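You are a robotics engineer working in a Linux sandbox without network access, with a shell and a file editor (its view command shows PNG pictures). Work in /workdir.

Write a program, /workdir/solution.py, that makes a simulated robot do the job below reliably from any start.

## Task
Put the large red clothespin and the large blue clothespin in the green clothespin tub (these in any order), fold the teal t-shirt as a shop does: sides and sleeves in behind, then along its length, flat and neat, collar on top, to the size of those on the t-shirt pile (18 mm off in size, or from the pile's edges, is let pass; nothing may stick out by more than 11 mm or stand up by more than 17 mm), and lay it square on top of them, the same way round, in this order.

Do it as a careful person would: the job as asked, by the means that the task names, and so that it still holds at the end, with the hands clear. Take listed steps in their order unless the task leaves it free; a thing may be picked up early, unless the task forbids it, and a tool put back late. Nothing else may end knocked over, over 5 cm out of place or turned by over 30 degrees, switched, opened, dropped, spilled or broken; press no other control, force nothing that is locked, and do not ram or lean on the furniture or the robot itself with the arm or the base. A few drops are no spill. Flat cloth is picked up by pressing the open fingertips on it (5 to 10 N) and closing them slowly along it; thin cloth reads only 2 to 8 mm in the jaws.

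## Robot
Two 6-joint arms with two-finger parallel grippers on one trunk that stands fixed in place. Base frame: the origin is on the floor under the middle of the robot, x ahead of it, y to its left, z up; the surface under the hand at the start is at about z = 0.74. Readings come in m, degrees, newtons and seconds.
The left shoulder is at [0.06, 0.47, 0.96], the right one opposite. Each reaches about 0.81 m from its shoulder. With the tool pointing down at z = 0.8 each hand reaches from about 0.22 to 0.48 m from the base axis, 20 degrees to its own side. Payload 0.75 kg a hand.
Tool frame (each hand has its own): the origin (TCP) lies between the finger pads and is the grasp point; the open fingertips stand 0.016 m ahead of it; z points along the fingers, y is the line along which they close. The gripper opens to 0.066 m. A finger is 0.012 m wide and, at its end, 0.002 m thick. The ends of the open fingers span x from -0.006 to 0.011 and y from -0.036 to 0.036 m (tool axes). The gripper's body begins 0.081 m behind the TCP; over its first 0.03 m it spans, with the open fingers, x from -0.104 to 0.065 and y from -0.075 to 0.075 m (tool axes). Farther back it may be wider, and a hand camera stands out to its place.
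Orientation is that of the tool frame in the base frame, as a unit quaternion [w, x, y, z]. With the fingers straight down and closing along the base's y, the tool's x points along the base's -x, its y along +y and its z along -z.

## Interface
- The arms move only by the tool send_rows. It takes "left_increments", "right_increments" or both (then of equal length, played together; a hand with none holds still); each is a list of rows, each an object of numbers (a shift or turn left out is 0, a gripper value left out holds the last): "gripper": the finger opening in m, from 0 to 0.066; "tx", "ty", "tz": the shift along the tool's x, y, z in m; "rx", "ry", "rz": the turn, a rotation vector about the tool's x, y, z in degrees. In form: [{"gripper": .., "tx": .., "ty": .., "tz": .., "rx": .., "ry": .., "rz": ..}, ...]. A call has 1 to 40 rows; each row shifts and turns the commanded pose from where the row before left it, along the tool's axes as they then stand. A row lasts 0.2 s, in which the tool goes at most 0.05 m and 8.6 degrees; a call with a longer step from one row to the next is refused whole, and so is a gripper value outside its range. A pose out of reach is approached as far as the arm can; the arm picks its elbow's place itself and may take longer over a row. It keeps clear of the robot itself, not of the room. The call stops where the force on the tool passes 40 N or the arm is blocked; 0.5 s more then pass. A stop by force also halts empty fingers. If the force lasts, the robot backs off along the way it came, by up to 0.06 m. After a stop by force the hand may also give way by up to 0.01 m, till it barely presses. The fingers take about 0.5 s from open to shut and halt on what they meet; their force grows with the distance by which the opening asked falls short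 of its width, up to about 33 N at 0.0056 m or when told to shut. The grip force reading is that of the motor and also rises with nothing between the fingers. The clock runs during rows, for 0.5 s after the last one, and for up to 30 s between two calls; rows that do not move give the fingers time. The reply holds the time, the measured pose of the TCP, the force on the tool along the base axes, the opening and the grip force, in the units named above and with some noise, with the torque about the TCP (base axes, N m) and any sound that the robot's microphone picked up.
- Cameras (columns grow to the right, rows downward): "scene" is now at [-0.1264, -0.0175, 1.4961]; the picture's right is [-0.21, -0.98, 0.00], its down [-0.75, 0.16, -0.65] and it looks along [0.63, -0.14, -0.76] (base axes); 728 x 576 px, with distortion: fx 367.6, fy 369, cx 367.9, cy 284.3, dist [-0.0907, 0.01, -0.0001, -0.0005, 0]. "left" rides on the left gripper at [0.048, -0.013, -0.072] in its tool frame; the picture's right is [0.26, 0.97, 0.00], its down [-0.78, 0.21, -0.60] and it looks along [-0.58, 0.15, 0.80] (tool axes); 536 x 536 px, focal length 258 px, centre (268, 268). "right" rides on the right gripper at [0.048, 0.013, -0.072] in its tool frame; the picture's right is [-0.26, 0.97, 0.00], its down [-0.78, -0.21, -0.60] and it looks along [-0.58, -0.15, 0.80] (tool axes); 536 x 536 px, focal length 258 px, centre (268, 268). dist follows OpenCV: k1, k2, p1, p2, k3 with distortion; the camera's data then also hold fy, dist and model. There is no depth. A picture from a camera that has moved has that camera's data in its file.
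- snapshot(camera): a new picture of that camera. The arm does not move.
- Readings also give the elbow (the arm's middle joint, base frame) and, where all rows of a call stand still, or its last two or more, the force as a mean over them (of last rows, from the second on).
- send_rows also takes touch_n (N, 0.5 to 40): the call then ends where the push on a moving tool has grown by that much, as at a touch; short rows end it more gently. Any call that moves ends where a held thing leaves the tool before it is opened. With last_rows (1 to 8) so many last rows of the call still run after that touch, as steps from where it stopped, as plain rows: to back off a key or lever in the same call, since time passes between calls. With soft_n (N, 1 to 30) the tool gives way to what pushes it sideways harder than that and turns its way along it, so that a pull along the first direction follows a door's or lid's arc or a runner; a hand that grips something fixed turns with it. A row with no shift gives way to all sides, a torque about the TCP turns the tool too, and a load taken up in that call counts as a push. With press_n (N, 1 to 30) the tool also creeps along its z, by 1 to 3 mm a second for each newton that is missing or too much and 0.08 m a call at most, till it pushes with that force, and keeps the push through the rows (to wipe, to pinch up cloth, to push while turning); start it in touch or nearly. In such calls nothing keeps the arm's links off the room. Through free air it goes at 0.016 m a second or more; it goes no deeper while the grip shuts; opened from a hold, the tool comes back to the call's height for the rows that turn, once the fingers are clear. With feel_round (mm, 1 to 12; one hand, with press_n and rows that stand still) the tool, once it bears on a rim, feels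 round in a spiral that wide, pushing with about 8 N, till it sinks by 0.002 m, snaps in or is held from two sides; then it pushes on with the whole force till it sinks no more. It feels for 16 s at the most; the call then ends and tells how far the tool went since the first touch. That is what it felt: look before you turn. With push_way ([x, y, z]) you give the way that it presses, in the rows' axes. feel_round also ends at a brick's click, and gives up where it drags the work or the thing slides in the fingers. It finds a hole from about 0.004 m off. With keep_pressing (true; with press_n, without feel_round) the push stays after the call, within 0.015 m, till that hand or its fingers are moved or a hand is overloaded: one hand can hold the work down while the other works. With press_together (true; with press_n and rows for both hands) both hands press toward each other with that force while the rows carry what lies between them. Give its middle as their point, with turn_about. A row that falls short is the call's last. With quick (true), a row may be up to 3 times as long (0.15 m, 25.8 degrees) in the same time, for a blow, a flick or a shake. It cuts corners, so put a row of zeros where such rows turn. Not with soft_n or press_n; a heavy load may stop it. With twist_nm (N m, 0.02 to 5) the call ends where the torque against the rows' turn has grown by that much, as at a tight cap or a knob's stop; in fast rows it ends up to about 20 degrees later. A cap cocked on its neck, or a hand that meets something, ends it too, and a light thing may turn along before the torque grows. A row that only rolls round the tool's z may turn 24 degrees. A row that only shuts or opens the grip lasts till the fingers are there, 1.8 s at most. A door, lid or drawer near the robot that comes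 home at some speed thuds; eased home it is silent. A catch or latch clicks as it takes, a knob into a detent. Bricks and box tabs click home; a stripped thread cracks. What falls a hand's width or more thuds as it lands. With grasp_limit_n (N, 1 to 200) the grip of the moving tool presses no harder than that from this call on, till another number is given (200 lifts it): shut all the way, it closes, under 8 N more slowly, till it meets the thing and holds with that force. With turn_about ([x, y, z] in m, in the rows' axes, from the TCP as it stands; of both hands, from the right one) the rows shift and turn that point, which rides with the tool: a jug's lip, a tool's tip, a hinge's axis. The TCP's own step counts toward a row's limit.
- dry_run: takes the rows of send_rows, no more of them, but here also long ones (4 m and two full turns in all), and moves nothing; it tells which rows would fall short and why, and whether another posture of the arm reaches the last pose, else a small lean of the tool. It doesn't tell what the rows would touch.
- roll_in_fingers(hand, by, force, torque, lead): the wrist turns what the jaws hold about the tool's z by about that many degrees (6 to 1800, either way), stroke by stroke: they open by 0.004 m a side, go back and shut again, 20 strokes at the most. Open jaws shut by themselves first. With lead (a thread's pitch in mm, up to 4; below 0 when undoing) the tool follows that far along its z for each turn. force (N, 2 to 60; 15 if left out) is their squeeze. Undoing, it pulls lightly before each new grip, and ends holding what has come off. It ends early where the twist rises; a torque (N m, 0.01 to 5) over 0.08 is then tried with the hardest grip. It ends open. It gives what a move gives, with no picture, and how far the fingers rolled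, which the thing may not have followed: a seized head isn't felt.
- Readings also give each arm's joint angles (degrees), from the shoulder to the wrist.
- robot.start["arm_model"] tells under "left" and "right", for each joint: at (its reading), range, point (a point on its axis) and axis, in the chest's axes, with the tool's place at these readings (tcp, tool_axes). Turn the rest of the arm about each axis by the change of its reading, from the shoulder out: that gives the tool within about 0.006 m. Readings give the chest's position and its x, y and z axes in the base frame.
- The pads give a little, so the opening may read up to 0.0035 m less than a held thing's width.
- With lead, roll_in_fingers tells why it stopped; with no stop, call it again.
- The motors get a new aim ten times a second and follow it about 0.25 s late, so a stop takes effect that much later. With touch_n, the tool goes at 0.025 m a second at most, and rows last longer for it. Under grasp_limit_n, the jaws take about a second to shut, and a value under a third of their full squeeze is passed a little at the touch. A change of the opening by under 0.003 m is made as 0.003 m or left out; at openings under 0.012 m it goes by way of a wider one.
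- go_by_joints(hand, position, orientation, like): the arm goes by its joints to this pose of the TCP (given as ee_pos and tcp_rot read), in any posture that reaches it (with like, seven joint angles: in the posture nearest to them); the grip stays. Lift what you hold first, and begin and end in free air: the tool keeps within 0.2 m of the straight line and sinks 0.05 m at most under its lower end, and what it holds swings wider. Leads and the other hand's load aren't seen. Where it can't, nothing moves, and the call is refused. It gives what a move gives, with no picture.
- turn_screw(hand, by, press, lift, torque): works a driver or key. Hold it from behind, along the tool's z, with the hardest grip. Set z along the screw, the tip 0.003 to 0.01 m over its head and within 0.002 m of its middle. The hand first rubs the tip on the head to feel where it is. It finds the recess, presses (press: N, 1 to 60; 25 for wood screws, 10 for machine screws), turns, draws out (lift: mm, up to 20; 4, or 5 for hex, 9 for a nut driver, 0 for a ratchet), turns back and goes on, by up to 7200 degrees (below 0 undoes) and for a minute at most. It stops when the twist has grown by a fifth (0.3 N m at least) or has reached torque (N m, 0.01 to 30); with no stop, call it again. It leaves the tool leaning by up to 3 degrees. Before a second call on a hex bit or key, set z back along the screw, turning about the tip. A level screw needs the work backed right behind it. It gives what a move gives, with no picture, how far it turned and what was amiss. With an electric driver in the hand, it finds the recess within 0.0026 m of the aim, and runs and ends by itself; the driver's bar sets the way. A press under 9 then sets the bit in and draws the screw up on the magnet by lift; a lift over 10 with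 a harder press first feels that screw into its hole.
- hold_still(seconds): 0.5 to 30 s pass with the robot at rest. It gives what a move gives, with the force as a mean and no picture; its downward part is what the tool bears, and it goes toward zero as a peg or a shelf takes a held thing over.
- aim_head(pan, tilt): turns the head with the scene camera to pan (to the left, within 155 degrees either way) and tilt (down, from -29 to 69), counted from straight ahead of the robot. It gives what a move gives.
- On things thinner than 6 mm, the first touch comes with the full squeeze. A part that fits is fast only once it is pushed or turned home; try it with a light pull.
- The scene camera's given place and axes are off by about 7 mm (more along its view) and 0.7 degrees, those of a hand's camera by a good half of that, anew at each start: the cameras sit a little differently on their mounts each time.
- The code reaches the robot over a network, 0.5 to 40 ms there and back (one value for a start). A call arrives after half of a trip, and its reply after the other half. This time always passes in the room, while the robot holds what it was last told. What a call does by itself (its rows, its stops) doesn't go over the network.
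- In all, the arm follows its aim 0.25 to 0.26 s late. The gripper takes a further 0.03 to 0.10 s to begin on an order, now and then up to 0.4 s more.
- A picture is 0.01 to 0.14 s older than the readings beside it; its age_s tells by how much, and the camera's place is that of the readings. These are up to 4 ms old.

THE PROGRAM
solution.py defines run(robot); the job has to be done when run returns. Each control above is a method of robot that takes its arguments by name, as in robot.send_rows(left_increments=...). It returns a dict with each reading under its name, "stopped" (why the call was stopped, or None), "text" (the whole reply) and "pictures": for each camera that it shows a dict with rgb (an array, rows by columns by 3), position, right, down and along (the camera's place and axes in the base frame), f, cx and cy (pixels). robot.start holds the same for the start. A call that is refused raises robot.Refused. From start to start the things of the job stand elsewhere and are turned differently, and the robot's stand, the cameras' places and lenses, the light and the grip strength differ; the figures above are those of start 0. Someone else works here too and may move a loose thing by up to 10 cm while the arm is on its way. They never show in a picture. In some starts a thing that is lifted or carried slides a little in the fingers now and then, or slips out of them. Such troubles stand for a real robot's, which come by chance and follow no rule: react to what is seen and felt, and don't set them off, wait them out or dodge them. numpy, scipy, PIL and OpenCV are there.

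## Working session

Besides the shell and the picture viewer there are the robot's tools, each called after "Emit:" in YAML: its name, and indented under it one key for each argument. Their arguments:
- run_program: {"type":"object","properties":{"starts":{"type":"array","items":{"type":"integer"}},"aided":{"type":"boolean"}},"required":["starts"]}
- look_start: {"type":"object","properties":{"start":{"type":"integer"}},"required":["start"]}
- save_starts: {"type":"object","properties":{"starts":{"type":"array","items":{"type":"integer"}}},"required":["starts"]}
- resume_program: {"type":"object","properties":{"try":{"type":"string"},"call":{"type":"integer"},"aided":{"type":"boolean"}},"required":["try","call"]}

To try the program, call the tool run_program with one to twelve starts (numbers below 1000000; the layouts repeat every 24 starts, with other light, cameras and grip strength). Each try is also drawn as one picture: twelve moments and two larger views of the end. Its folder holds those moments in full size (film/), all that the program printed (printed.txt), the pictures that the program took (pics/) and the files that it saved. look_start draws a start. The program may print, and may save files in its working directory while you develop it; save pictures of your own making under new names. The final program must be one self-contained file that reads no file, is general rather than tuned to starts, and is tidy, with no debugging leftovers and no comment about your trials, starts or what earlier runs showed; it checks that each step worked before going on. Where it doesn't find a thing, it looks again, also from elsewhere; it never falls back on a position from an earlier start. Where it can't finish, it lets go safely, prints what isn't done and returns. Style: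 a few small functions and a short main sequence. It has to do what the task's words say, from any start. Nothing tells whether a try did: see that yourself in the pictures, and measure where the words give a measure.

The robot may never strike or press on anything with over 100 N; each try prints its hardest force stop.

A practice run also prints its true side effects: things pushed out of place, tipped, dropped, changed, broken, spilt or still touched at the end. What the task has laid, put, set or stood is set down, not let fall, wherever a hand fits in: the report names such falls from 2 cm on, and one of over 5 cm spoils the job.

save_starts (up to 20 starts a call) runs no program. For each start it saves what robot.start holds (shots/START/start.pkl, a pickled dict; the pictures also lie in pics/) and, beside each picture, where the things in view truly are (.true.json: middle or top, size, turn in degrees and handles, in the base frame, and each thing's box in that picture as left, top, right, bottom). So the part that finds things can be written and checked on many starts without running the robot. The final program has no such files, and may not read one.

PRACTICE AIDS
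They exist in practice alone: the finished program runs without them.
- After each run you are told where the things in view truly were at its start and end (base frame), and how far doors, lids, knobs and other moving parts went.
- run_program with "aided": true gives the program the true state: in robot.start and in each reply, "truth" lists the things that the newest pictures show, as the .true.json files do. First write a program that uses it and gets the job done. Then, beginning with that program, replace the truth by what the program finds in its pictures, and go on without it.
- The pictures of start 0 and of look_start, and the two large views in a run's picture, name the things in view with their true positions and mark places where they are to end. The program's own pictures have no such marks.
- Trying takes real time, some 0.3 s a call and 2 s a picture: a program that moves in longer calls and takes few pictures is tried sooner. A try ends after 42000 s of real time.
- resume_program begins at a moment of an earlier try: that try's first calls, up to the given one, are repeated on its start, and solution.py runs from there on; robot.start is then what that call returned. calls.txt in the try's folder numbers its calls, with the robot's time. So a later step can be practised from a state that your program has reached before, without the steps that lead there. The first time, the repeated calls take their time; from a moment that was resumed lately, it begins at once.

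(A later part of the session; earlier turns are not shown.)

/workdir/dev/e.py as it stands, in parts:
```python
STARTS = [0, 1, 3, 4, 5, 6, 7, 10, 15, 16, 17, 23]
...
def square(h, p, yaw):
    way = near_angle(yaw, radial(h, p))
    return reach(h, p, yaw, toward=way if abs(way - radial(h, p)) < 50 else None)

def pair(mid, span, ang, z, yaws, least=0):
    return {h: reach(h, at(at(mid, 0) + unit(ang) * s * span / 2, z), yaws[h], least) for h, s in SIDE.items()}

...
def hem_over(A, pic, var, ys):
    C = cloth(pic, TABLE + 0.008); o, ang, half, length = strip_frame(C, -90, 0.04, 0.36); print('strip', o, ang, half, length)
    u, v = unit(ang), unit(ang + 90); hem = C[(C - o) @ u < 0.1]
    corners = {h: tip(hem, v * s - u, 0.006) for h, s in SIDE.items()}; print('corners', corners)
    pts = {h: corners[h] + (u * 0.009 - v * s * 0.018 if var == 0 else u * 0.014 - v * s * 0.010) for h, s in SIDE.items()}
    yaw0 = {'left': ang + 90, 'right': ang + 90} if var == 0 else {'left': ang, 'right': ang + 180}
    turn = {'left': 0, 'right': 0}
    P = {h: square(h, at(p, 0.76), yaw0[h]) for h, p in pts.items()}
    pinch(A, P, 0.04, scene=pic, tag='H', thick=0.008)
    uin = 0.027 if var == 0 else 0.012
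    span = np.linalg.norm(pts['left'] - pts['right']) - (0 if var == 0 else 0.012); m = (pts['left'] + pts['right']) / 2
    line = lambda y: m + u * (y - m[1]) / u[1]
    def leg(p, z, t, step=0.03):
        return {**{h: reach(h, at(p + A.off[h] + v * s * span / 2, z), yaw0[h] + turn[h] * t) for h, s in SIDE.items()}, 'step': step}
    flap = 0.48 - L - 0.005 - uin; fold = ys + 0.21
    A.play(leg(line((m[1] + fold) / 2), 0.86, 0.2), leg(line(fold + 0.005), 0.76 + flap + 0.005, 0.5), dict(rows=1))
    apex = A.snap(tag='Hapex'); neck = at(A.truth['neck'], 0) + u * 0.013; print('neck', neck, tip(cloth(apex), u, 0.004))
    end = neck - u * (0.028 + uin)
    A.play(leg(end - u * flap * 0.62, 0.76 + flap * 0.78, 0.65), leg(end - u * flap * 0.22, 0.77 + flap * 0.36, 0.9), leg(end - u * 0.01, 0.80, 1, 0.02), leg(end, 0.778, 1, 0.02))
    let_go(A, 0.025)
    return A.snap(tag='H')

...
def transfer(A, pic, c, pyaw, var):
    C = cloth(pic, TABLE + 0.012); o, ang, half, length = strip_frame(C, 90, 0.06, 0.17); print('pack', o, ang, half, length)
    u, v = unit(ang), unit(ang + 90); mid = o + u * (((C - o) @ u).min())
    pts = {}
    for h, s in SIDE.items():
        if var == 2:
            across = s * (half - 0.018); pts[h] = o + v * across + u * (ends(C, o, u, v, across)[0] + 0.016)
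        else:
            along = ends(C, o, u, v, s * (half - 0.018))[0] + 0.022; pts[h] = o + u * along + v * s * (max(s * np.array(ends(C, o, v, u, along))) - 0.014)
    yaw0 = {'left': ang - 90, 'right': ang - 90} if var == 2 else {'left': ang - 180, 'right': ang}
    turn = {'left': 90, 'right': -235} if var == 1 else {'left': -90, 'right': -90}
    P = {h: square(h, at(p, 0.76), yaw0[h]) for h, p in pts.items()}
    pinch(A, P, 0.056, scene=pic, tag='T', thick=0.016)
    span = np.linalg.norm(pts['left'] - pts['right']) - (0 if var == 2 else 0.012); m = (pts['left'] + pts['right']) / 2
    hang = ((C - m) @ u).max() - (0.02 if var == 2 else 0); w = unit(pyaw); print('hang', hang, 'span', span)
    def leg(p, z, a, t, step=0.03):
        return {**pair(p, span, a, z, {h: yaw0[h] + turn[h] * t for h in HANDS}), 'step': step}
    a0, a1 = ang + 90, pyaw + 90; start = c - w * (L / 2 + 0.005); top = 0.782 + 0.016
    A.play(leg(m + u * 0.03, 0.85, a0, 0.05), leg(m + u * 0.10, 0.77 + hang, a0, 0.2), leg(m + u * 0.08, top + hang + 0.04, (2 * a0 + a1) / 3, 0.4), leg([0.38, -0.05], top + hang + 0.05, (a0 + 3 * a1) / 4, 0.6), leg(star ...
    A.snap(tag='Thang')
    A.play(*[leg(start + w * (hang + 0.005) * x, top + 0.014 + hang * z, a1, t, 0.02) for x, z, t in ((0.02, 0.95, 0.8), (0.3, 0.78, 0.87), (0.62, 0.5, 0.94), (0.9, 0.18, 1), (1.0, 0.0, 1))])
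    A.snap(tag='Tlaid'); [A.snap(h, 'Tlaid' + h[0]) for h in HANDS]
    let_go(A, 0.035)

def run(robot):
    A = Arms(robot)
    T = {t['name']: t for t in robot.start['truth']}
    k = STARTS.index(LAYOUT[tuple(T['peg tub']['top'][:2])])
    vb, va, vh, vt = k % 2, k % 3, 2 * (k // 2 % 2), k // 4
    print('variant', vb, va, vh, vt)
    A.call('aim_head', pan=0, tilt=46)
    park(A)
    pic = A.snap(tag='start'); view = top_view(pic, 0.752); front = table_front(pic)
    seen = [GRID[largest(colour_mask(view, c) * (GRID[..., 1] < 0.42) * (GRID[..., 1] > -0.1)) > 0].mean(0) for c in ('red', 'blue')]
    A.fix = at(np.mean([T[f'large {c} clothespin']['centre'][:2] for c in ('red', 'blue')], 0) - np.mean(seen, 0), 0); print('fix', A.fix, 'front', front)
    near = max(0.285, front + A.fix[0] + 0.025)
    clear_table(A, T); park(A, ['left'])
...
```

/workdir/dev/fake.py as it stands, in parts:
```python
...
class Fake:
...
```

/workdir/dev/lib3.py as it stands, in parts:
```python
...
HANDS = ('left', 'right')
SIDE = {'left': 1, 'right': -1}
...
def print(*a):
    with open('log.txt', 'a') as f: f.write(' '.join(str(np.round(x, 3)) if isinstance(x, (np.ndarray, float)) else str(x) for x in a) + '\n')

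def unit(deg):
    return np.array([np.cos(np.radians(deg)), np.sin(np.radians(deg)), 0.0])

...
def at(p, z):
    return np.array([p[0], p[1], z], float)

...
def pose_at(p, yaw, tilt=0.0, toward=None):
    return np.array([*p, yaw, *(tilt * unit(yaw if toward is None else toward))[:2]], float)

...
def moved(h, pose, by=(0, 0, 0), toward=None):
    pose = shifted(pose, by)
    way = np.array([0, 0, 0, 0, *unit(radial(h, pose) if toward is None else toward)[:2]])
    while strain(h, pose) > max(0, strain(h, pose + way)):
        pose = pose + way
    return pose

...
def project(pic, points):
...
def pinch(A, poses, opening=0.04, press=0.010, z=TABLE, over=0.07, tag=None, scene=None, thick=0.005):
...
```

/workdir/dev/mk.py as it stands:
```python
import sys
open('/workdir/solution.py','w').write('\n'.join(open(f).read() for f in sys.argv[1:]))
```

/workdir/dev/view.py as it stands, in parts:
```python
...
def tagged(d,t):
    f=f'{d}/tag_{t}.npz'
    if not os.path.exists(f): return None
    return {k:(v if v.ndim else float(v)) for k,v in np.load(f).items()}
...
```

```bash
cd /workdir && python3 - <<'E'
s=open('dev/e.py').read()
a=s.index("    pts = {h: corners[h] + (u * 0.009"); b=s.index("    line = lambda y")
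s=s[:a]+"""    pts = {h: corners[h] + u * 0.014 - v * s * 0.010 for h, s in SIDE.items()}
    yaw0 = {'left': ang, 'right': ang + 180}
    turn = lambda h, t: var * (180 * np.clip((t - 0.5) / 0.4, 0, 1) if h == 'left' else -180 * np.clip((t - 0.15) / 0.45, 0, 1))
    P = {h: square(h, at(p, 0.76), yaw0[h]) for h, p in pts.items()}
    pinch(A, P, 0.04, scene=pic, tag='H', thick=0.008)
    uin = 0.012
    span = np.linalg.norm(pts['left'] - pts['right']) - 0.008; m = (pts['left'] + pts['right']) / 2
"""+s[b:]
s=s.replace("yaw0[h] + turn[h] * t) for h, s in SIDE.items()}, 'step': step}\n    flap","yaw0[h] + turn(h, t)) for h, s in SIDE.items()}, 'step': step}\n    flap")
s=s.replace("2 * (k // 2 % 2)","k // 2 % 2")
s=s.replace("""    pinch(A, P, 0.056""","""    if var == 2: P['left'] = moved('left', pose_at(P['left'][:3], yaw0['left'], 20))
    pinch(A, P, 0.056""")
s=s.replace("""        return {**pair(p, span, a, z, {h: yaw0[h] + turn[h] * t for h in HANDS}), 'step': step}
""","""        return {**{h: moved(h, pose_at(at(at(p, 0) + unit(a) * s * span / 2, z), yaw0[h] + turn[h] * t, 20 if var and h == 'left' else 0, a + 180)) for h, s in SIDE.items()}, 'step': step}
""")
open('dev/e.py','w').write(s)
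E
python3 dev/mk.py dev/lib3.py dev/e.py
cat > /tmp/t.py <<'E'
import sys,glob; sys.path[:0]=['/workdir','/workdir/dev']
from fake import *
from view import tagged
import solution, cv2
S=solution
S.offset=lambda *a: np.zeros(3)
base=tagged('/workdir/runs/013_start0','flat')
def synth(poly,pile=None):
    p=dict(base); im=np.zeros_like(p['rgb']); im[:]=p['white'].astype(np.uint8)
    uv=S.project(p,np.c_[poly,np.full(len(poly),0.745)]); cv2.fillPoly(im,[(uv*16).astype(np.int32)],(70,150,150),shift=4)
    if pile is not None:
        q=np.array([pile+S.unit(5)[:2]*a*0.122+S.unit(95)[:2]*b*0.107 for a,b in ((1,1),(1,-1),(-1,-1),(-1,1))])
        cv2.fillPoly(im,[(S.project(p,np.c_[q,np.full(4,0.78)])*16).astype(np.int32)],(225,115,50),shift=4)
    p['rgb']=im; return p
half=[(0,0.172),(0.26,0.172),(0.255,0.2),(0.36,0.25),(0.415,0.165),(0.447,0.1075),(0.48,0.055),(0.466,0.02)]
sh=np.array(half+[(u,-v) for u,v in half[::-1]])
def pics(cam,tag):
    tr=None; pile=np.array([0.42,-0.45]); poly=np.array([[0.9,0],[0.91,0],[0.9,0.01]])
    if tag=='hang': tr=[dict(name='teal t',own_corners=[[0.343,0.081,0.894],[0.433,0.05,1.08],[0.42,-0.013,1.372],[0.435,0.0,0.894]],neck=[0,0,0],lies_open=0,top_z=0)]
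    elif tag=='lay1': tr=[dict(name='teal t',own_corners=[[0.56,0.19,0.74],[0.62,-0.13,0.74],[0.42,-0.013,1.372],[0.435,0.0,0.894]],neck=[0.3,0,0],lies_open=0,top_z=0)]
    elif tag=='Hapex': tr=[dict(name='teal t',own_corners=[],neck=[0.39,-0.04,0],lies_open=0,top_z=0)]
    elif tag not in ('start','heap'): tr=[dict(name='x')]
    if tag=='flat': poly=np.c_[0.71-sh[:,0],sh[:,1]]
    if tag=='R': poly=np.c_[0.27+0.17+np.maximum(sh[:,1],-0.172),0.205-sh[:,0]]
    if tag=='B': poly=np.c_[0.285+0.1075+np.maximum(sh[:,1],-0.1075),0.18-sh[:,0]]
    if tag=='A': poly=np.c_[0.285+0.1075+np.clip(sh[:,1],-0.1075,0.1075),0.18-sh[:,0]]
    if tag in('H','pack','Hapex','p1'): poly=np.c_[0.285+0.1075+np.clip(sh[:,1],-0.1075,0.1075),0.43-np.maximum(sh[:,0],0.236)]
    if tag=='p1': pile=np.array([0.395,-0.2])
    if tag=='start': return tagged(f'/workdir/runs/013_start{N}','start'),None
    return synth(poly,pile),tr
for N,k in ((0,0),(1,6),(4,11)):
    S.STARTS=[-1]*12; S.STARTS[k]=N
    R=Fake(N,pics); solution.run(R); print(N,R.r['t'])
E
cd /tmp/w && rm -f log.txt && python3 /tmp/t.py 2>&1 | head -60; grep -v '^#' log.txt | cut -c1-200 | head -24
```

```text
WRIST right [0.435 0.008 0.874] [ 111.   57. -138.] t 34.7
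WRIST right [0.435 0.008 0.887] [ 110.   57. -137.] t 34.7
0 169.3
WRIST right [0.435 0.008 0.874] [ 111.   57. -138.] t 34.7
WRIST right [0.435 0.008 0.887] [ 110.   57. -137.] t 34.7
WRIST right [ 0.418 -0.284  0.874] [  0.  59. 167.] t 162.7
WRIST right [ 0.429 -0.283  0.861] [  0.  58. 169.] t 162.7
WRIST right [ 0.441 -0.282  0.848] [  0.  57. 171.] t 162.7
WRIST right [ 0.448 -0.282  0.836] [  0.  56. 171.] t 162.7
WRIST right [ 0.454 -0.281  0.824] [ -0.  55. 171.] t 162.7
WRIST right [ 0.461 -0.28   0.812] [  0.  54. 170.] t 162.7
WRIST right [ 0.461 -0.28   0.814] [  0.  54. 170.] t 167.0
WRIST right [ 0.461 -0.28   0.815] [  0.  54. 170.] t 167.0
WRIST right [ 0.461 -0.28   0.85 ] [ -0.  59. 170.] t 167.9
WRIST right [ 0.461 -0.28   0.885] [ -0.  65. 170.] t 167.9
1 174.5
WRIST right [0.435 0.008 0.874] [ 111.   57. -138.] t 41.9
WRIST right [0.435 0.008 0.887] [ 110.   57. -137.] t 41.9
4 181.9
mount {'scene': array([0., 0., 0.]), 'left': array([ 0.00136602, -0.00121923, -0.00073812]), 'right': array([ 2.21270318e-05,  2.03487296e-04, -1.77668823e-03])}
variant 0 0 0 0
fix [-0.002  0.007  0.   ] front 0.226
pinched None [0.004]
d 0.464
pinched None [0.004, 0.004]
half 0.154
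frame [ 0.71   0.006 -0.   ] 180.067 0.172 0.48
pinched None [0.004, 0.004]
collar [ 0.493 -0.267  0.   ] [ 0.385 -0.265  0.   ] 0.108 -0.001
pinched B [0.004, 0.004]
near edge [0.284 0.188 0.   ] -90.0
collar [ 0.446 -0.292  0.   ] [ 0.338 -0.293  0.   ] 0.108 0.108
corner [0.565 0.187 0.   ] cuff [ 0.639 -0.169  0.   ] 36.407
pinched A [0.004, 0.004]
strip [0.388 0.186 0.   ] -90.045 0.106 0.478
corners {'left': array([0.493, 0.184, 0.   ]), 'right': array([0.284, 0.185, 0.   ])}
pinched H [0.004, 0.004]
neck [ 0.39  -0.053  0.   ] [ 0.382 -0.041  0.   ]
pile [ 0.419 -0.442  0.   ] 4.97 0.247 0.218
push -0.002 0.254 0.001 0.001
pile [ 0.394 -0.196  0.   ] 5.08 0.248 0.21
pack [ 0.386 -0.036 -0.   ] 90.0 0.106 0.236
pinched T [0.004, 0.004]
```

```bash
cd /workdir && sed -i "s/'right': -235}/'right': -225}/" dev/e.py && python3 dev/mk.py dev/lib3.py dev/e.py
```

```text
(no output)
```

Emit:
run_program:
  starts: [0,1,3,4,5,6,7,10,15,16,17,23]
  aided: true

```text
start 0: the program ran to its end; ended at 182 s after 99 calls; force stops 0; side effects: tee pile was pushed out of place; picture: runs/014_start0/film.png
truly, at the start (base frame, m): large red clothespin middle [0.292, 0.067, 0.748], turned 167.0 degrees; peg tub top [0.553, 0.215, 0.744], turned -64.0 degrees; large blue clothespin middle [0.448, 0.064, 0.748], turned -96.0 degrees; teal t-shirt middle [0.483, -0.173, 0.768], its own corners (two of the hem, then the upper outer ends) [[0.485, -0.216, 0.743], [0.425, -0.2, 0.741], [0.506, -0.033, 0.741], [0.524, -0.251, 0.745]], the middle of its top edge [0.539, -0.223, 0.742], 22% lying open
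truly, at the end (base frame, m): large red clothespin middle [0.499, 0.421, 0.752], turned 111.0 degrees; peg tub top [0.515, 0.427, 0.744], turned -67.0 degrees; large blue clothespin middle [0.531, 0.434, 0.752], turned -68.0 degrees; teal t-shirt middle [0.355, -0.31, 0.792], its own corners (two of the hem, then the upper outer ends) [[0.41, -0.334, 0.82], [0.489, -0.421, 0.793], [0.269, -0.372, 0.741], [0.324, -0.278, 0.821]], the middle of its top edge [0.314, -0.25, 0.799], 30% lying open; folded orange t-shirt middle [0.416, -0.34, 0.771], turned -82.0 degrees; green clothespin tub middle [0.515, 0.427, 0.76], turned -67.0 degrees; red shop towel middle [0.623, 0.676, 0.758], its own corners [[0.579, 0.685, 0.741], [0.543, 0.618, 0.755], [0.661, 0.527, 0.742], [0.641, 0.803, 0.741]], 33% lying open

start 1: the program ran to its end; ended at 193 s after 107 calls; force stops 0; side effects: tee pile was pushed out of place; large blue clothespin was let fall 3 cm into its place; picture: runs/014_start1/film.png
truly, at the start (base frame, m): large red clothespin middle [0.439, 0.055, 0.748], turned -58.0 degrees; peg tub top [0.531, 0.215, 0.744], turned -55.0 degrees; large blue clothespin middle [0.288, 0.086, 0.748], turned -112.0 degrees; teal t-shirt middle [0.479, -0.22, 0.768], its own corners (two of the hem, then the upper outer ends) [[0.495, -0.26, 0.743], [0.433, -0.265, 0.741], [0.455, -0.08, 0.741], [0.543, -0.28, 0.745]], the middle of its top edge [0.549, -0.249, 0.742], 22% lying open; green clothespin tub middle [0.531, 0.215, 0.76], turned -55.0 degrees
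truly, at the end (base frame, m): large red clothespin middle [0.505, 0.413, 0.752], turned -59.0 degrees; peg tub top [0.517, 0.427, 0.744], turned -59.0 degrees; large blue clothespin middle [0.53, 0.437, 0.752], turned -61.0 degrees; teal t-shirt middle [0.453, -0.26, 0.812], its own corners (two of the hem, then the upper outer ends) [[0.336, -0.229, 0.792], [0.469, -0.335, 0.818], [0.428, -0.181, 0.797], [0.344, -0.35, 0.788]], the middle of its top edge [0.434, -0.305, 0.831], 18% lying open; folded orange t-shirt middle [0.43, -0.272, 0.771], turned -96.0 degrees; folded yellow t-shirt middle [0.44, -0.302, 0.75], turned -97.0 degrees; green clothespin tub middle [0.517, 0.427, 0.76], turned -59.0 degrees; red shop towel middle [0.623, 0.677, 0.758], its own corners [[0.579, 0.685, 0.741], [0.543, 0.618, 0.755], [0.661, 0.528, 0.742], [0.64, 0.804, 0.741]], 33% lying open

start 3: the program ran to its end; ended at 194 s after 98 calls; force stops 0; side effects: tee pile was pushed out of place; picture: runs/014_start3/film.png
truly, at the start (base frame, m): large red clothespin middle [0.242, 0.277, 0.748], turned 79.0 degrees; peg tub top [0.46, 0.087, 0.744], turned -106.0 degrees; large blue clothespin middle [0.314, 0.074, 0.748], turned -57.0 degrees; teal t-shirt middle [0.303, -0.173, 0.768], its own corners (two of the hem, then the upper outer ends) [[0.307, -0.215, 0.743], [0.246, -0.203, 0.741], [0.317, -0.031, 0.741], [0.348, -0.248, 0.745]], the middle of its top edge [0.362, -0.219, 0.742], 22% lying open; green clothespin tub middle [0.46, 0.087, 0.76], turned -106.0 degrees
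truly, at the end (base frame, m): large red clothespin middle [0.493, 0.432, 0.752], turned 76.0 degrees; peg tub top [0.513, 0.428, 0.744], turned -104.0 degrees; large blue clothespin middle [0.527, 0.423, 0.752], turned -105.0 degrees; teal t-shirt middle [0.446, -0.289, 0.793], its own corners (two of the hem, then the upper outer ends) [[0.539, -0.17, 0.753], [0.552, -0.359, 0.752], [0.475, -0.283, 0.786], [0.479, -0.312, 0.801]], the middle of its top edge [0.421, -0.293, 0.805], 27% lying open; folded orange t-shirt middle [0.394, -0.301, 0.771], turned -77.0 degrees; folded yellow t-shirt middle [0.407, -0.299, 0.75], turned -79.0 degrees; green clothespin tub middle [0.513, 0.428, 0.76], turned -104.0 degrees; red shop towel middle [0.523, 0.676, 0.758], its own corners [[0.479, 0.685, 0.741], [0.443, 0.618, 0.755], [0.561, 0.527, 0.742], [0.541, 0.803, 0.741]], 33% lying open

start 4: the program ran to its end; ended at 194 s after 98 calls; force stops 0; side effects: tee pile was pushed out of place; picture: runs/014_start4/film.png
truly, at the start (base frame, m): large red clothespin middle [0.302, 0.197, 0.748], turned -70.0 degrees; peg tub top [0.554, 0.218, 0.744], turned -124.0 degrees; large blue clothespin middle [0.381, 0.116, 0.748], turned -107.0 degrees; teal t-shirt middle [0.47, -0.106, 0.768], its own corners (two of the hem, then the upper outer ends) [[0.484, -0.146, 0.743], [0.422, -0.149, 0.741], [0.45, 0.035, 0.741], [0.532, -0.168, 0.745]], the middle of its top edge [0.538, -0.137, 0.742], 22% lying open; green clothespin tub middle [0.554, 0.218, 0.76], turned -124.0 degrees
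truly, at the end (base frame, m): large red clothespin middle [0.535, 0.405, 0.752], turned 53.0 degrees; peg tub top [0.527, 0.425, 0.744], turned -126.0 degrees; large blue clothespin middle [0.51, 0.427, 0.752], turned 53.0 degrees; teal t-shirt middle [0.414, -0.323, 0.804], its own corners (two of the hem, then the upper outer ends) [[0.47, -0.196, 0.805], [0.499, -0.351, 0.801], [0.431, -0.29, 0.825], [0.393, -0.338, 0.811]], the middle of its top edge [0.415, -0.43, 0.806], 24% lying open; folded orange t-shirt middle [0.405, -0.294, 0.771], turned -80.0 degrees; folded yellow t-shirt middle [0.417, -0.292, 0.75], turned -81.0 degrees; green clothespin tub middle [0.527, 0.425, 0.76], turned -126.0 degrees; red shop towel middle [0.623, 0.726, 0.758], its own corners [[0.579, 0.735, 0.741], [0.543, 0.668, 0.755], [0.661, 0.577, 0.742], [0.641, 0.853, 0.741]], 33% lying open

start 5: the program crashed; ended at 170 s after 84 calls; force stops 0; side effects: tee pile was pushed out of place; picture: runs/014_start5/film.png
truly, at the start (base frame, m): large red clothespin middle [0.282, 0.29, 0.748], turned 41.0 degrees; peg tub top [0.544, 0.256, 0.744], turned -117.0 degrees; large blue clothespin middle [0.383, 0.234, 0.748], turned 91.0 degrees; teal t-shirt middle [0.474, -0.177, 0.768], its own corners (two of the hem, then the upper outer ends) [[0.494, -0.216, 0.743], [0.433, -0.227, 0.741], [0.435, -0.04, 0.741], [0.544, -0.231, 0.745]], the middle of its top edge [0.546, -0.199, 0.742], 22% lying open; green clothespin tub middle [0.544, 0.256, 0.76], turned -117.0 degrees
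truly, at the end (base frame, m): large red clothespin middle [0.536, 0.42, 0.752], turned 74.0 degrees; peg tub top [0.525, 0.431, 0.744], turned -111.0 degrees; large blue clothespin middle [0.512, 0.442, 0.752], turned -105.0 degrees; teal t-shirt middle [0.434, -0.09, 0.75], its own corners (two of the hem, then the upper outer ends) [[0.334, -0.143, 0.761], [0.449, -0.151, 0.774], [0.656, -0.1, 0.742], [0.455, -0.081, 0.757]], the middle of its top edge [0.413, -0.216, 0.742], 38% lying open; folded orange t-shirt middle [0.433, -0.383, 0.771], turned -84.0 degrees; folded yellow t-shirt middle [0.447, -0.379, 0.75], turned -86.0 degrees; green clothespin tub middle [0.525, 0.431, 0.76], turned -111.0 degrees; red shop towel middle [0.623, 0.726, 0.758], its own corners [[0.579, 0.735, 0.741], [0.543, 0.668, 0.755], [0.661, 0.577, 0.742], [0.641, 0.853, 0.741]], 33% lying open
Traceback (most recent call last):
  File "solution.py", line 482, in run
    transfer(A, A.snap(tag='pack'), c, yaw, vt)
    ~~~~~~~~^^^^^^^^^^^^^^^^^^^^^^^^^^^^^^^^^^^
  File "solution.py", line 438, in transfer
    along = ends(C, o, u, v, s * (half - 0.018))[0] + 0.022; pts[h] = o + u * along + v * s * (max(s * np.array(ends(C, o, v, u, along))) - 0.014)
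            ~~~~^^^^^^^^^^^^^^^^^^^^^^^^^^^^^^^^
  File "solution.py", line 308, in ends
    return ((C[k] - o) @ u).min(), ((C[k] - o) @ u).max()
           ~~~~~~~~~~~~~~~~~~~~^^
ValueError: zero-size array to reduction operation minimum which has no identity

start 6: the program crashed; ended at 165 s after 100 calls; force stops 13, the hardest at 47 N; side effects: tee is still touched; picture: runs/014_start6/film.png
truly, at the start (base frame, m): large red clothespin middle [0.328, 0.131, 0.748], turned -88.0 degrees; peg tub top [0.586, 0.096, 0.744], turned -123.0 degrees; large blue clothespin middle [0.397, 0.208, 0.748], turned 88.0 degrees; teal t-shirt middle [0.536, -0.2, 0.768], its own corners (two of the hem, then the upper outer ends) [[0.551, -0.24, 0.743], [0.489, -0.244, 0.741], [0.513, -0.059, 0.741], [0.599, -0.261, 0.745]], the middle of its top edge [0.605, -0.229, 0.742], 22% lying open; green clothespin tub middle [0.586, 0.096, 0.76], turned -123.0 degrees
truly, at the end (base frame, m): large red clothespin middle [0.537, 0.403, 0.752], turned -126.0 degrees; peg tub top [0.52, 0.417, 0.744], turned -128.0 degrees; large blue clothespin middle [0.549, 0.392, 0.752], turned 54.0 degrees; teal t-shirt middle [0.434, -0.31, 0.81], its own corners (two of the hem, then the upper outer ends) [[0.606, -0.292, 0.742], [0.499, -0.254, 0.746], [0.371, -0.244, 0.741], [0.422, -0.326, 0.742]], the middle of its top edge [0.381, -0.314, 0.866], 18% lying open; folded orange t-shirt middle [0.531, -0.591, 0.771], turned -68.0 degrees; folded yellow t-shirt middle [0.539, -0.58, 0.75], turned -70.0 degrees
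Traceback (most recent call last):
  File "solution.py", line 482, in run
    transfer(A, A.snap(tag='pack'), c, yaw, vt)
    ~~~~~~~~^^^^^^^^^^^^^^^^^^^^^^^^^^^^^^^^^^^
  File "solution.py", line 449, in transfer
    A.play(leg(m + u * 0.03, 0.85, a0, 0.05), leg(m + u * 0.10, 0.77 + hang, a0, 0.2), leg(m + u * 0.08, top + hang + 0.04, (2 * a0 + a1) / 3, 0.4), leg([0.38, -0.05], top + hang + 0.05, (a0 + 3 * a1) / 4, 0.6), leg(start, top + hang + 0.03, a1, 0.8), dict(rows=2))
    ~~~~~~^^^^^^^^^^^^^^^^^^^^^^^^^^^^^^^^^^^^^^^^^^^^^^^^^^^^^^^^^^^^^^^^^^^^^^^^^^^^^^^^^^^^^^^^^^^^^^^^^^^^^^^^^^^^^^^^^^^^^^^^^^^^^^^^^^^^^^^^^^^^^^^^^^^^^^^^^^^^^^^^^^^^^^^^^^^^^^^^^^^^^^^^^^^^^^^^^^^^^^^^^^^^^^^^^^^^^^^^^^^^^^^^^^^^^^^^^^^^^^^^^^^^^^^^^^^^^^^
  File "solution.py", line 110, in play
    return not r['stopped'] and rest < len(legs) and s.play(*legs[rest:], **kw)
                                                     ~~~~~~^^^^^^^^^^^^^^^^^^^^
  File "solution.py", line 110, in play
    return not r['stopped'] and rest < len(legs) and s.play(*legs[rest:], **kw)
                                                     ~~~~~~^^^^^^^^^^^^^^^^^^^^
  File "solution.py", line 104, in play
    r = s.call('send_rows', **{h + '_increments': rows[h][k:k + 40] for h in hands}, **kw)
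  File "solution.py", line 73, in call
    r = getattr(s.robot, name)(**kw); s.n += 1
Refused: give rows for one hand, or as many for the one as for the other

start 7: the program ran to its end; ended at 190 s after 101 calls; force stops 0; side effects: tee pile was pushed out of place; picture: runs/014_start7/film.png
truly, at the start (base frame, m): large red clothespin middle [0.332, 0.145, 0.748], turned -72.0 degrees; peg tub top [0.534, 0.153, 0.744], turned -73.0 degrees; large blue clothespin middle [0.422, 0.123, 0.748], turned -74.0 degrees; teal t-shirt middle [0.521, -0.183, 0.768], its own corners (two of the hem, then the upper outer ends) [[0.517, -0.226, 0.743], [0.46, -0.202, 0.741], [0.564, -0.047, 0.741], [0.551, -0.266, 0.745]], the middle of its top edge [0.57, -0.241, 0.742], 22% lying open; green clothespin tub middle [0.534, 0.153, 0.76], turned -73.0 degrees
truly, at the end (base frame, m): large red clothespin middle [0.506, 0.416, 0.752], turned -75.0 degrees; peg tub top [0.518, 0.423, 0.744], turned -74.0 degrees; large blue clothespin middle [0.535, 0.427, 0.752], turned -73.0 degrees; teal t-shirt middle [0.408, -0.289, 0.795], its own corners (two of the hem, then the upper outer ends) [[0.511, -0.283, 0.827], [0.445, -0.387, 0.802], [0.356, -0.263, 0.747], [0.392, -0.284, 0.816]], the middle of its top edge [0.43, -0.324, 0.802], 27% lying open; folded orange t-shirt middle [0.476, -0.313, 0.771], turned -94.0 degrees; folded yellow t-shirt middle [0.481, -0.326, 0.75], turned -96.0 degrees; green clothespin tub middle [0.518, 0.423, 0.76], turned -74.0 degrees

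start 10: the program ran to its end; ended at 194 s after 97 calls; force stops 0; side effects: tee pile was pushed out of place; large blue clothespin was let fall 2 cm into its place; picture: runs/014_start10/film.png
truly, at the start (base frame, m): large red clothespin middle [0.302, 0.21, 0.748], turned 15.0 degrees; peg tub top [0.465, 0.265, 0.744], turned -108.0 degrees; large blue clothespin middle [0.263, 0.338, 0.748], turned -114.0 degrees; teal t-shirt middle [0.438, 0.036, 0.768], its own corners (two of the hem, then the upper outer ends) [[0.453, -0.004, 0.743], [0.392, -0.008, 0.741], [0.415, 0.177, 0.741], [0.502, -0.025, 0.745]], the middle of its top edge [0.507, 0.007, 0.742], 22% lying open; green clothespin tub middle [0.465, 0.265, 0.76], turned -108.0 degrees
truly, at the end (base frame, m): large red clothespin middle [0.503, 0.445, 0.752], turned -114.0 degrees; peg tub top [0.517, 0.432, 0.744], turned -111.0 degrees; large blue clothespin middle [0.534, 0.424, 0.752], turned -112.0 degrees; teal t-shirt middle [0.349, -0.276, 0.799], its own corners (two of the hem, then the upper outer ends) [[0.424, -0.196, 0.796], [0.339, -0.27, 0.79], [0.458, -0.376, 0.769], [0.305, -0.263, 0.806]], the middle of its top edge [0.42, -0.27, 0.785], 28% lying open; folded orange t-shirt middle [0.392, -0.278, 0.771], turned -79.0 degrees; folded yellow t-shirt middle [0.403, -0.28, 0.75], turned -81.0 degrees; green clothespin tub middle [0.517, 0.432, 0.76], turned -111.0 degrees

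start 15: the program ran to its end; ended at 193 s after 98 calls; force stops 0; side effects: tee pile was pushed out of place; picture: runs/014_start15/film.png
truly, at the start (base frame, m): large red clothespin middle [0.319, 0.225, 0.748], turned 55.0 degrees; peg tub top [0.564, 0.336, 0.744], turned -108.0 degrees; large blue clothespin middle [0.446, 0.231, 0.748], turned -133.0 degrees; teal t-shirt middle [0.472, 0.031, 0.768], its own corners (two of the hem, then the upper outer ends) [[0.46, -0.011, 0.743], [0.408, 0.024, 0.741], [0.54, 0.156, 0.741], [0.485, -0.057, 0.745]], the middle of its top edge [0.509, -0.035, 0.742], 22% lying open; green clothespin tub middle [0.564, 0.336, 0.76], turned -108.0 degrees
truly, at the end (base frame, m): large red clothespin middle [0.534, 0.411, 0.752], turned -114.0 degrees; peg tub top [0.524, 0.429, 0.744], turned -110.0 degrees; large blue clothespin middle [0.509, 0.432, 0.752], turned -114.0 degrees; teal t-shirt middle [0.331, -0.299, 0.786], its own corners (two of the hem, then the upper outer ends) [[0.443, -0.277, 0.804], [0.398, -0.418, 0.804], [0.289, -0.251, 0.757], [0.366, -0.253, 0.791]], the middle of its top edge [0.375, -0.225, 0.742], 28% lying open; folded orange t-shirt middle [0.373, -0.343, 0.771], turned -77.0 degrees; folded yellow t-shirt middle [0.384, -0.34, 0.75], turned -79.0 degrees; green clothespin tub middle [0.524, 0.429, 0.76], turned -110.0 degrees

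start 16: the program crashed; ended at 138 s after 87 calls; force stops 0; side effects: none; picture: runs/014_start16/film.png
truly, at the start (base frame, m): large red clothespin middle [0.306, 0.103, 0.748], turned -55.0 degrees; peg tub top [0.532, 0.129, 0.744], turned -114.0 degrees; large blue clothespin middle [0.276, 0.222, 0.748], turned -95.0 degrees; teal t-shirt middle [0.512, -0.122, 0.768], its own corners (two of the hem, then the upper outer ends) [[0.531, -0.161, 0.743], [0.47, -0.171, 0.741], [0.474, 0.015, 0.741], [0.582, -0.176, 0.745]], the middle of its top edge [0.584, -0.144, 0.742], 22% lying open; green clothespin tub middle [0.532, 0.129, 0.76], turned -114.0 degrees
truly, at the end (base frame, m): large red clothespin middle [0.504, 0.425, 0.752], turned -109.0 degrees; peg tub top [0.519, 0.421, 0.744], turned -110.0 degrees; large blue clothespin middle [0.533, 0.416, 0.752], turned -111.0 degrees; teal t-shirt middle [0.466, 0.096, 0.752], its own corners (two of the hem, then the upper outer ends) [[0.313, 0.221, 0.745], [0.534, 0.198, 0.779], [0.407, 0.019, 0.744], [0.671, 0.114, 0.742]], the middle of its top edge [0.503, -0.092, 0.742], 46% lying open; green clothespin tub middle [0.519, 0.421, 0.76], turned -110.0 degrees
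Traceback (most recent call last):
  File "solution.py", line 473, in run
    pic = hem_over(A, pic, vh, -0.02)
  File "solution.py", line 404, in hem_over
    A.play(leg(line((m[1] + fold) / 2), 0.86, 0.2), leg(line(fold + 0.005), 0.76 + flap + 0.005, 0.5), dict(rows=1))
    ~~~~~~^^^^^^^^^^^^^^^^^^^^^^^^^^^^^^^^^^^^^^^^^^^^^^^^^^^^^^^^^^^^^^^^^^^^^^^^^^^^^^^^^^^^^^^^^^^^^^^^^^^^^^^^^^
  File "solution.py", line 110, in play
    return not r['stopped'] and rest < len(legs) and s.play(*legs[rest:], **kw)
                                                     ~~~~~~^^^^^^^^^^^^^^^^^^^^
  File "solution.py", line 110, in play
    return not r['stopped'] and rest < len(legs) and s.play(*legs[rest:], **kw)
                                                     ~~~~~~^^^^^^^^^^^^^^^^^^^^
  File "solution.py", line 104, in play
    r = s.call('send_rows', **{h + '_increments': rows[h][k:k + 40] for h in hands}, **kw)
  File "solution.py", line 73, in call
    r = getattr(s.robot, name)(**kw); s.n += 1
Refused: give rows for one hand, or as many for the one as for the other

start 17: the program ran to its end; ended at 201 s after 100 calls; force stops 0; side effects: tee pile was pushed out of place; picture: runs/014_start17/film.png
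truly, at the start (base frame, m): large red clothespin middle [0.462, 0.135, 0.748], turned -122.0 degrees; peg tub top [0.576, 0.312, 0.744], turned -96.0 degrees; large blue clothespin middle [0.405, 0.284, 0.748], turned -122.0 degrees; teal t-shirt middle [0.501, -0.026, 0.768], its own corners (two of the hem, then the upper outer ends) [[0.498, -0.07, 0.743], [0.44, -0.048, 0.741], [0.538, 0.111, 0.741], [0.533, -0.109, 0.745]], the middle of its top edge [0.551, -0.082, 0.742], 22% lying open; green clothespin tub middle [0.576, 0.312, 0.76], turned -96.0 degrees
truly, at the end (base frame, m): large red clothespin middle [0.507, 0.42, 0.752], turned -102.0 degrees; peg tub top [0.525, 0.427, 0.744], turned -99.0 degrees; large blue clothespin middle [0.54, 0.426, 0.752], turned 79.0 degrees; teal t-shirt middle [0.357, -0.203, 0.782], its own corners (two of the hem, then the upper outer ends) [[0.461, -0.19, 0.797], [0.452, -0.363, 0.809], [0.312, -0.147, 0.745], [0.374, -0.143, 0.779]], the middle of its top edge [0.325, -0.17, 0.742], 28% lying open; folded orange t-shirt middle [0.406, -0.28, 0.771], turned -87.0 degrees; folded yellow t-shirt middle [0.418, -0.279, 0.75], turned -88.0 degrees; green clothespin tub middle [0.525, 0.427, 0.76], turned -99.0 degrees

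start 23: the program ran to its end; ended at 187 s after 100 calls; force stops 0; side effects: tee pile was pushed out of place; picture: runs/014_start23/film.png
truly, at the start (base frame, m): large red clothespin middle [0.294, 0.342, 0.748], turned 132.0 degrees; peg tub top [0.463, 0.253, 0.744], turned -93.0 degrees; large blue clothespin middle [0.272, 0.241, 0.748], turned -86.0 degrees; teal t-shirt middle [0.488, -0.028, 0.768], its own corners (two of the hem, then the upper outer ends) [[0.483, -0.071, 0.743], [0.426, -0.045, 0.741], [0.535, 0.107, 0.741], [0.515, -0.112, 0.745]], the middle of its top edge [0.535, -0.087, 0.742], 22% lying open; green clothespin tub middle [0.463, 0.253, 0.76], turned -93.0 degrees
truly, at the end (base frame, m): large red clothespin middle [0.509, 0.436, 0.752], turned 85.0 degrees; peg tub top [0.52, 0.432, 0.744], turned -94.0 degrees; large blue clothespin middle [0.539, 0.43, 0.752], turned -94.0 degrees; teal t-shirt middle [0.351, -0.321, 0.796], its own corners (two of the hem, then the upper outer ends) [[0.377, -0.173, 0.806], [0.462, -0.38, 0.8], [0.364, -0.305, 0.802], [0.386, -0.349, 0.807]], the middle of its top edge [0.37, -0.407, 0.825], 27% lying open; folded orange t-shirt middle [0.407, -0.273, 0.771], turned -81.0 degrees; folded yellow t-shirt middle [0.422, -0.269, 0.75], turned -83.0 degrees; green clothespin tub middle [0.52, 0.432, 0.76], turned -94.0 degrees
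```

```bash
cd /workdir && grep -h variant runs/014_start{0,1,3,4,5,6,7,10,15,16,17,23}/log.txt | tr '\n' ';'; COLS=10 python3 dev/view.py 014 all R,B,A,H,end 0.2 0.74 -0.42 0.26 0.0035 0.75
```

```text
variant 0 0 0 0;variant 1 1 0 0;variant 0 2 1 0;variant 1 0 1 0;variant 0 1 0 1;variant 1 2 0 1;variant 0 0 1 1;variant 1 1 1 1;variant 0 2 0 2;variant 1 0 0 2;variant 0 1 1 2;variant 1 2 1 2;
```

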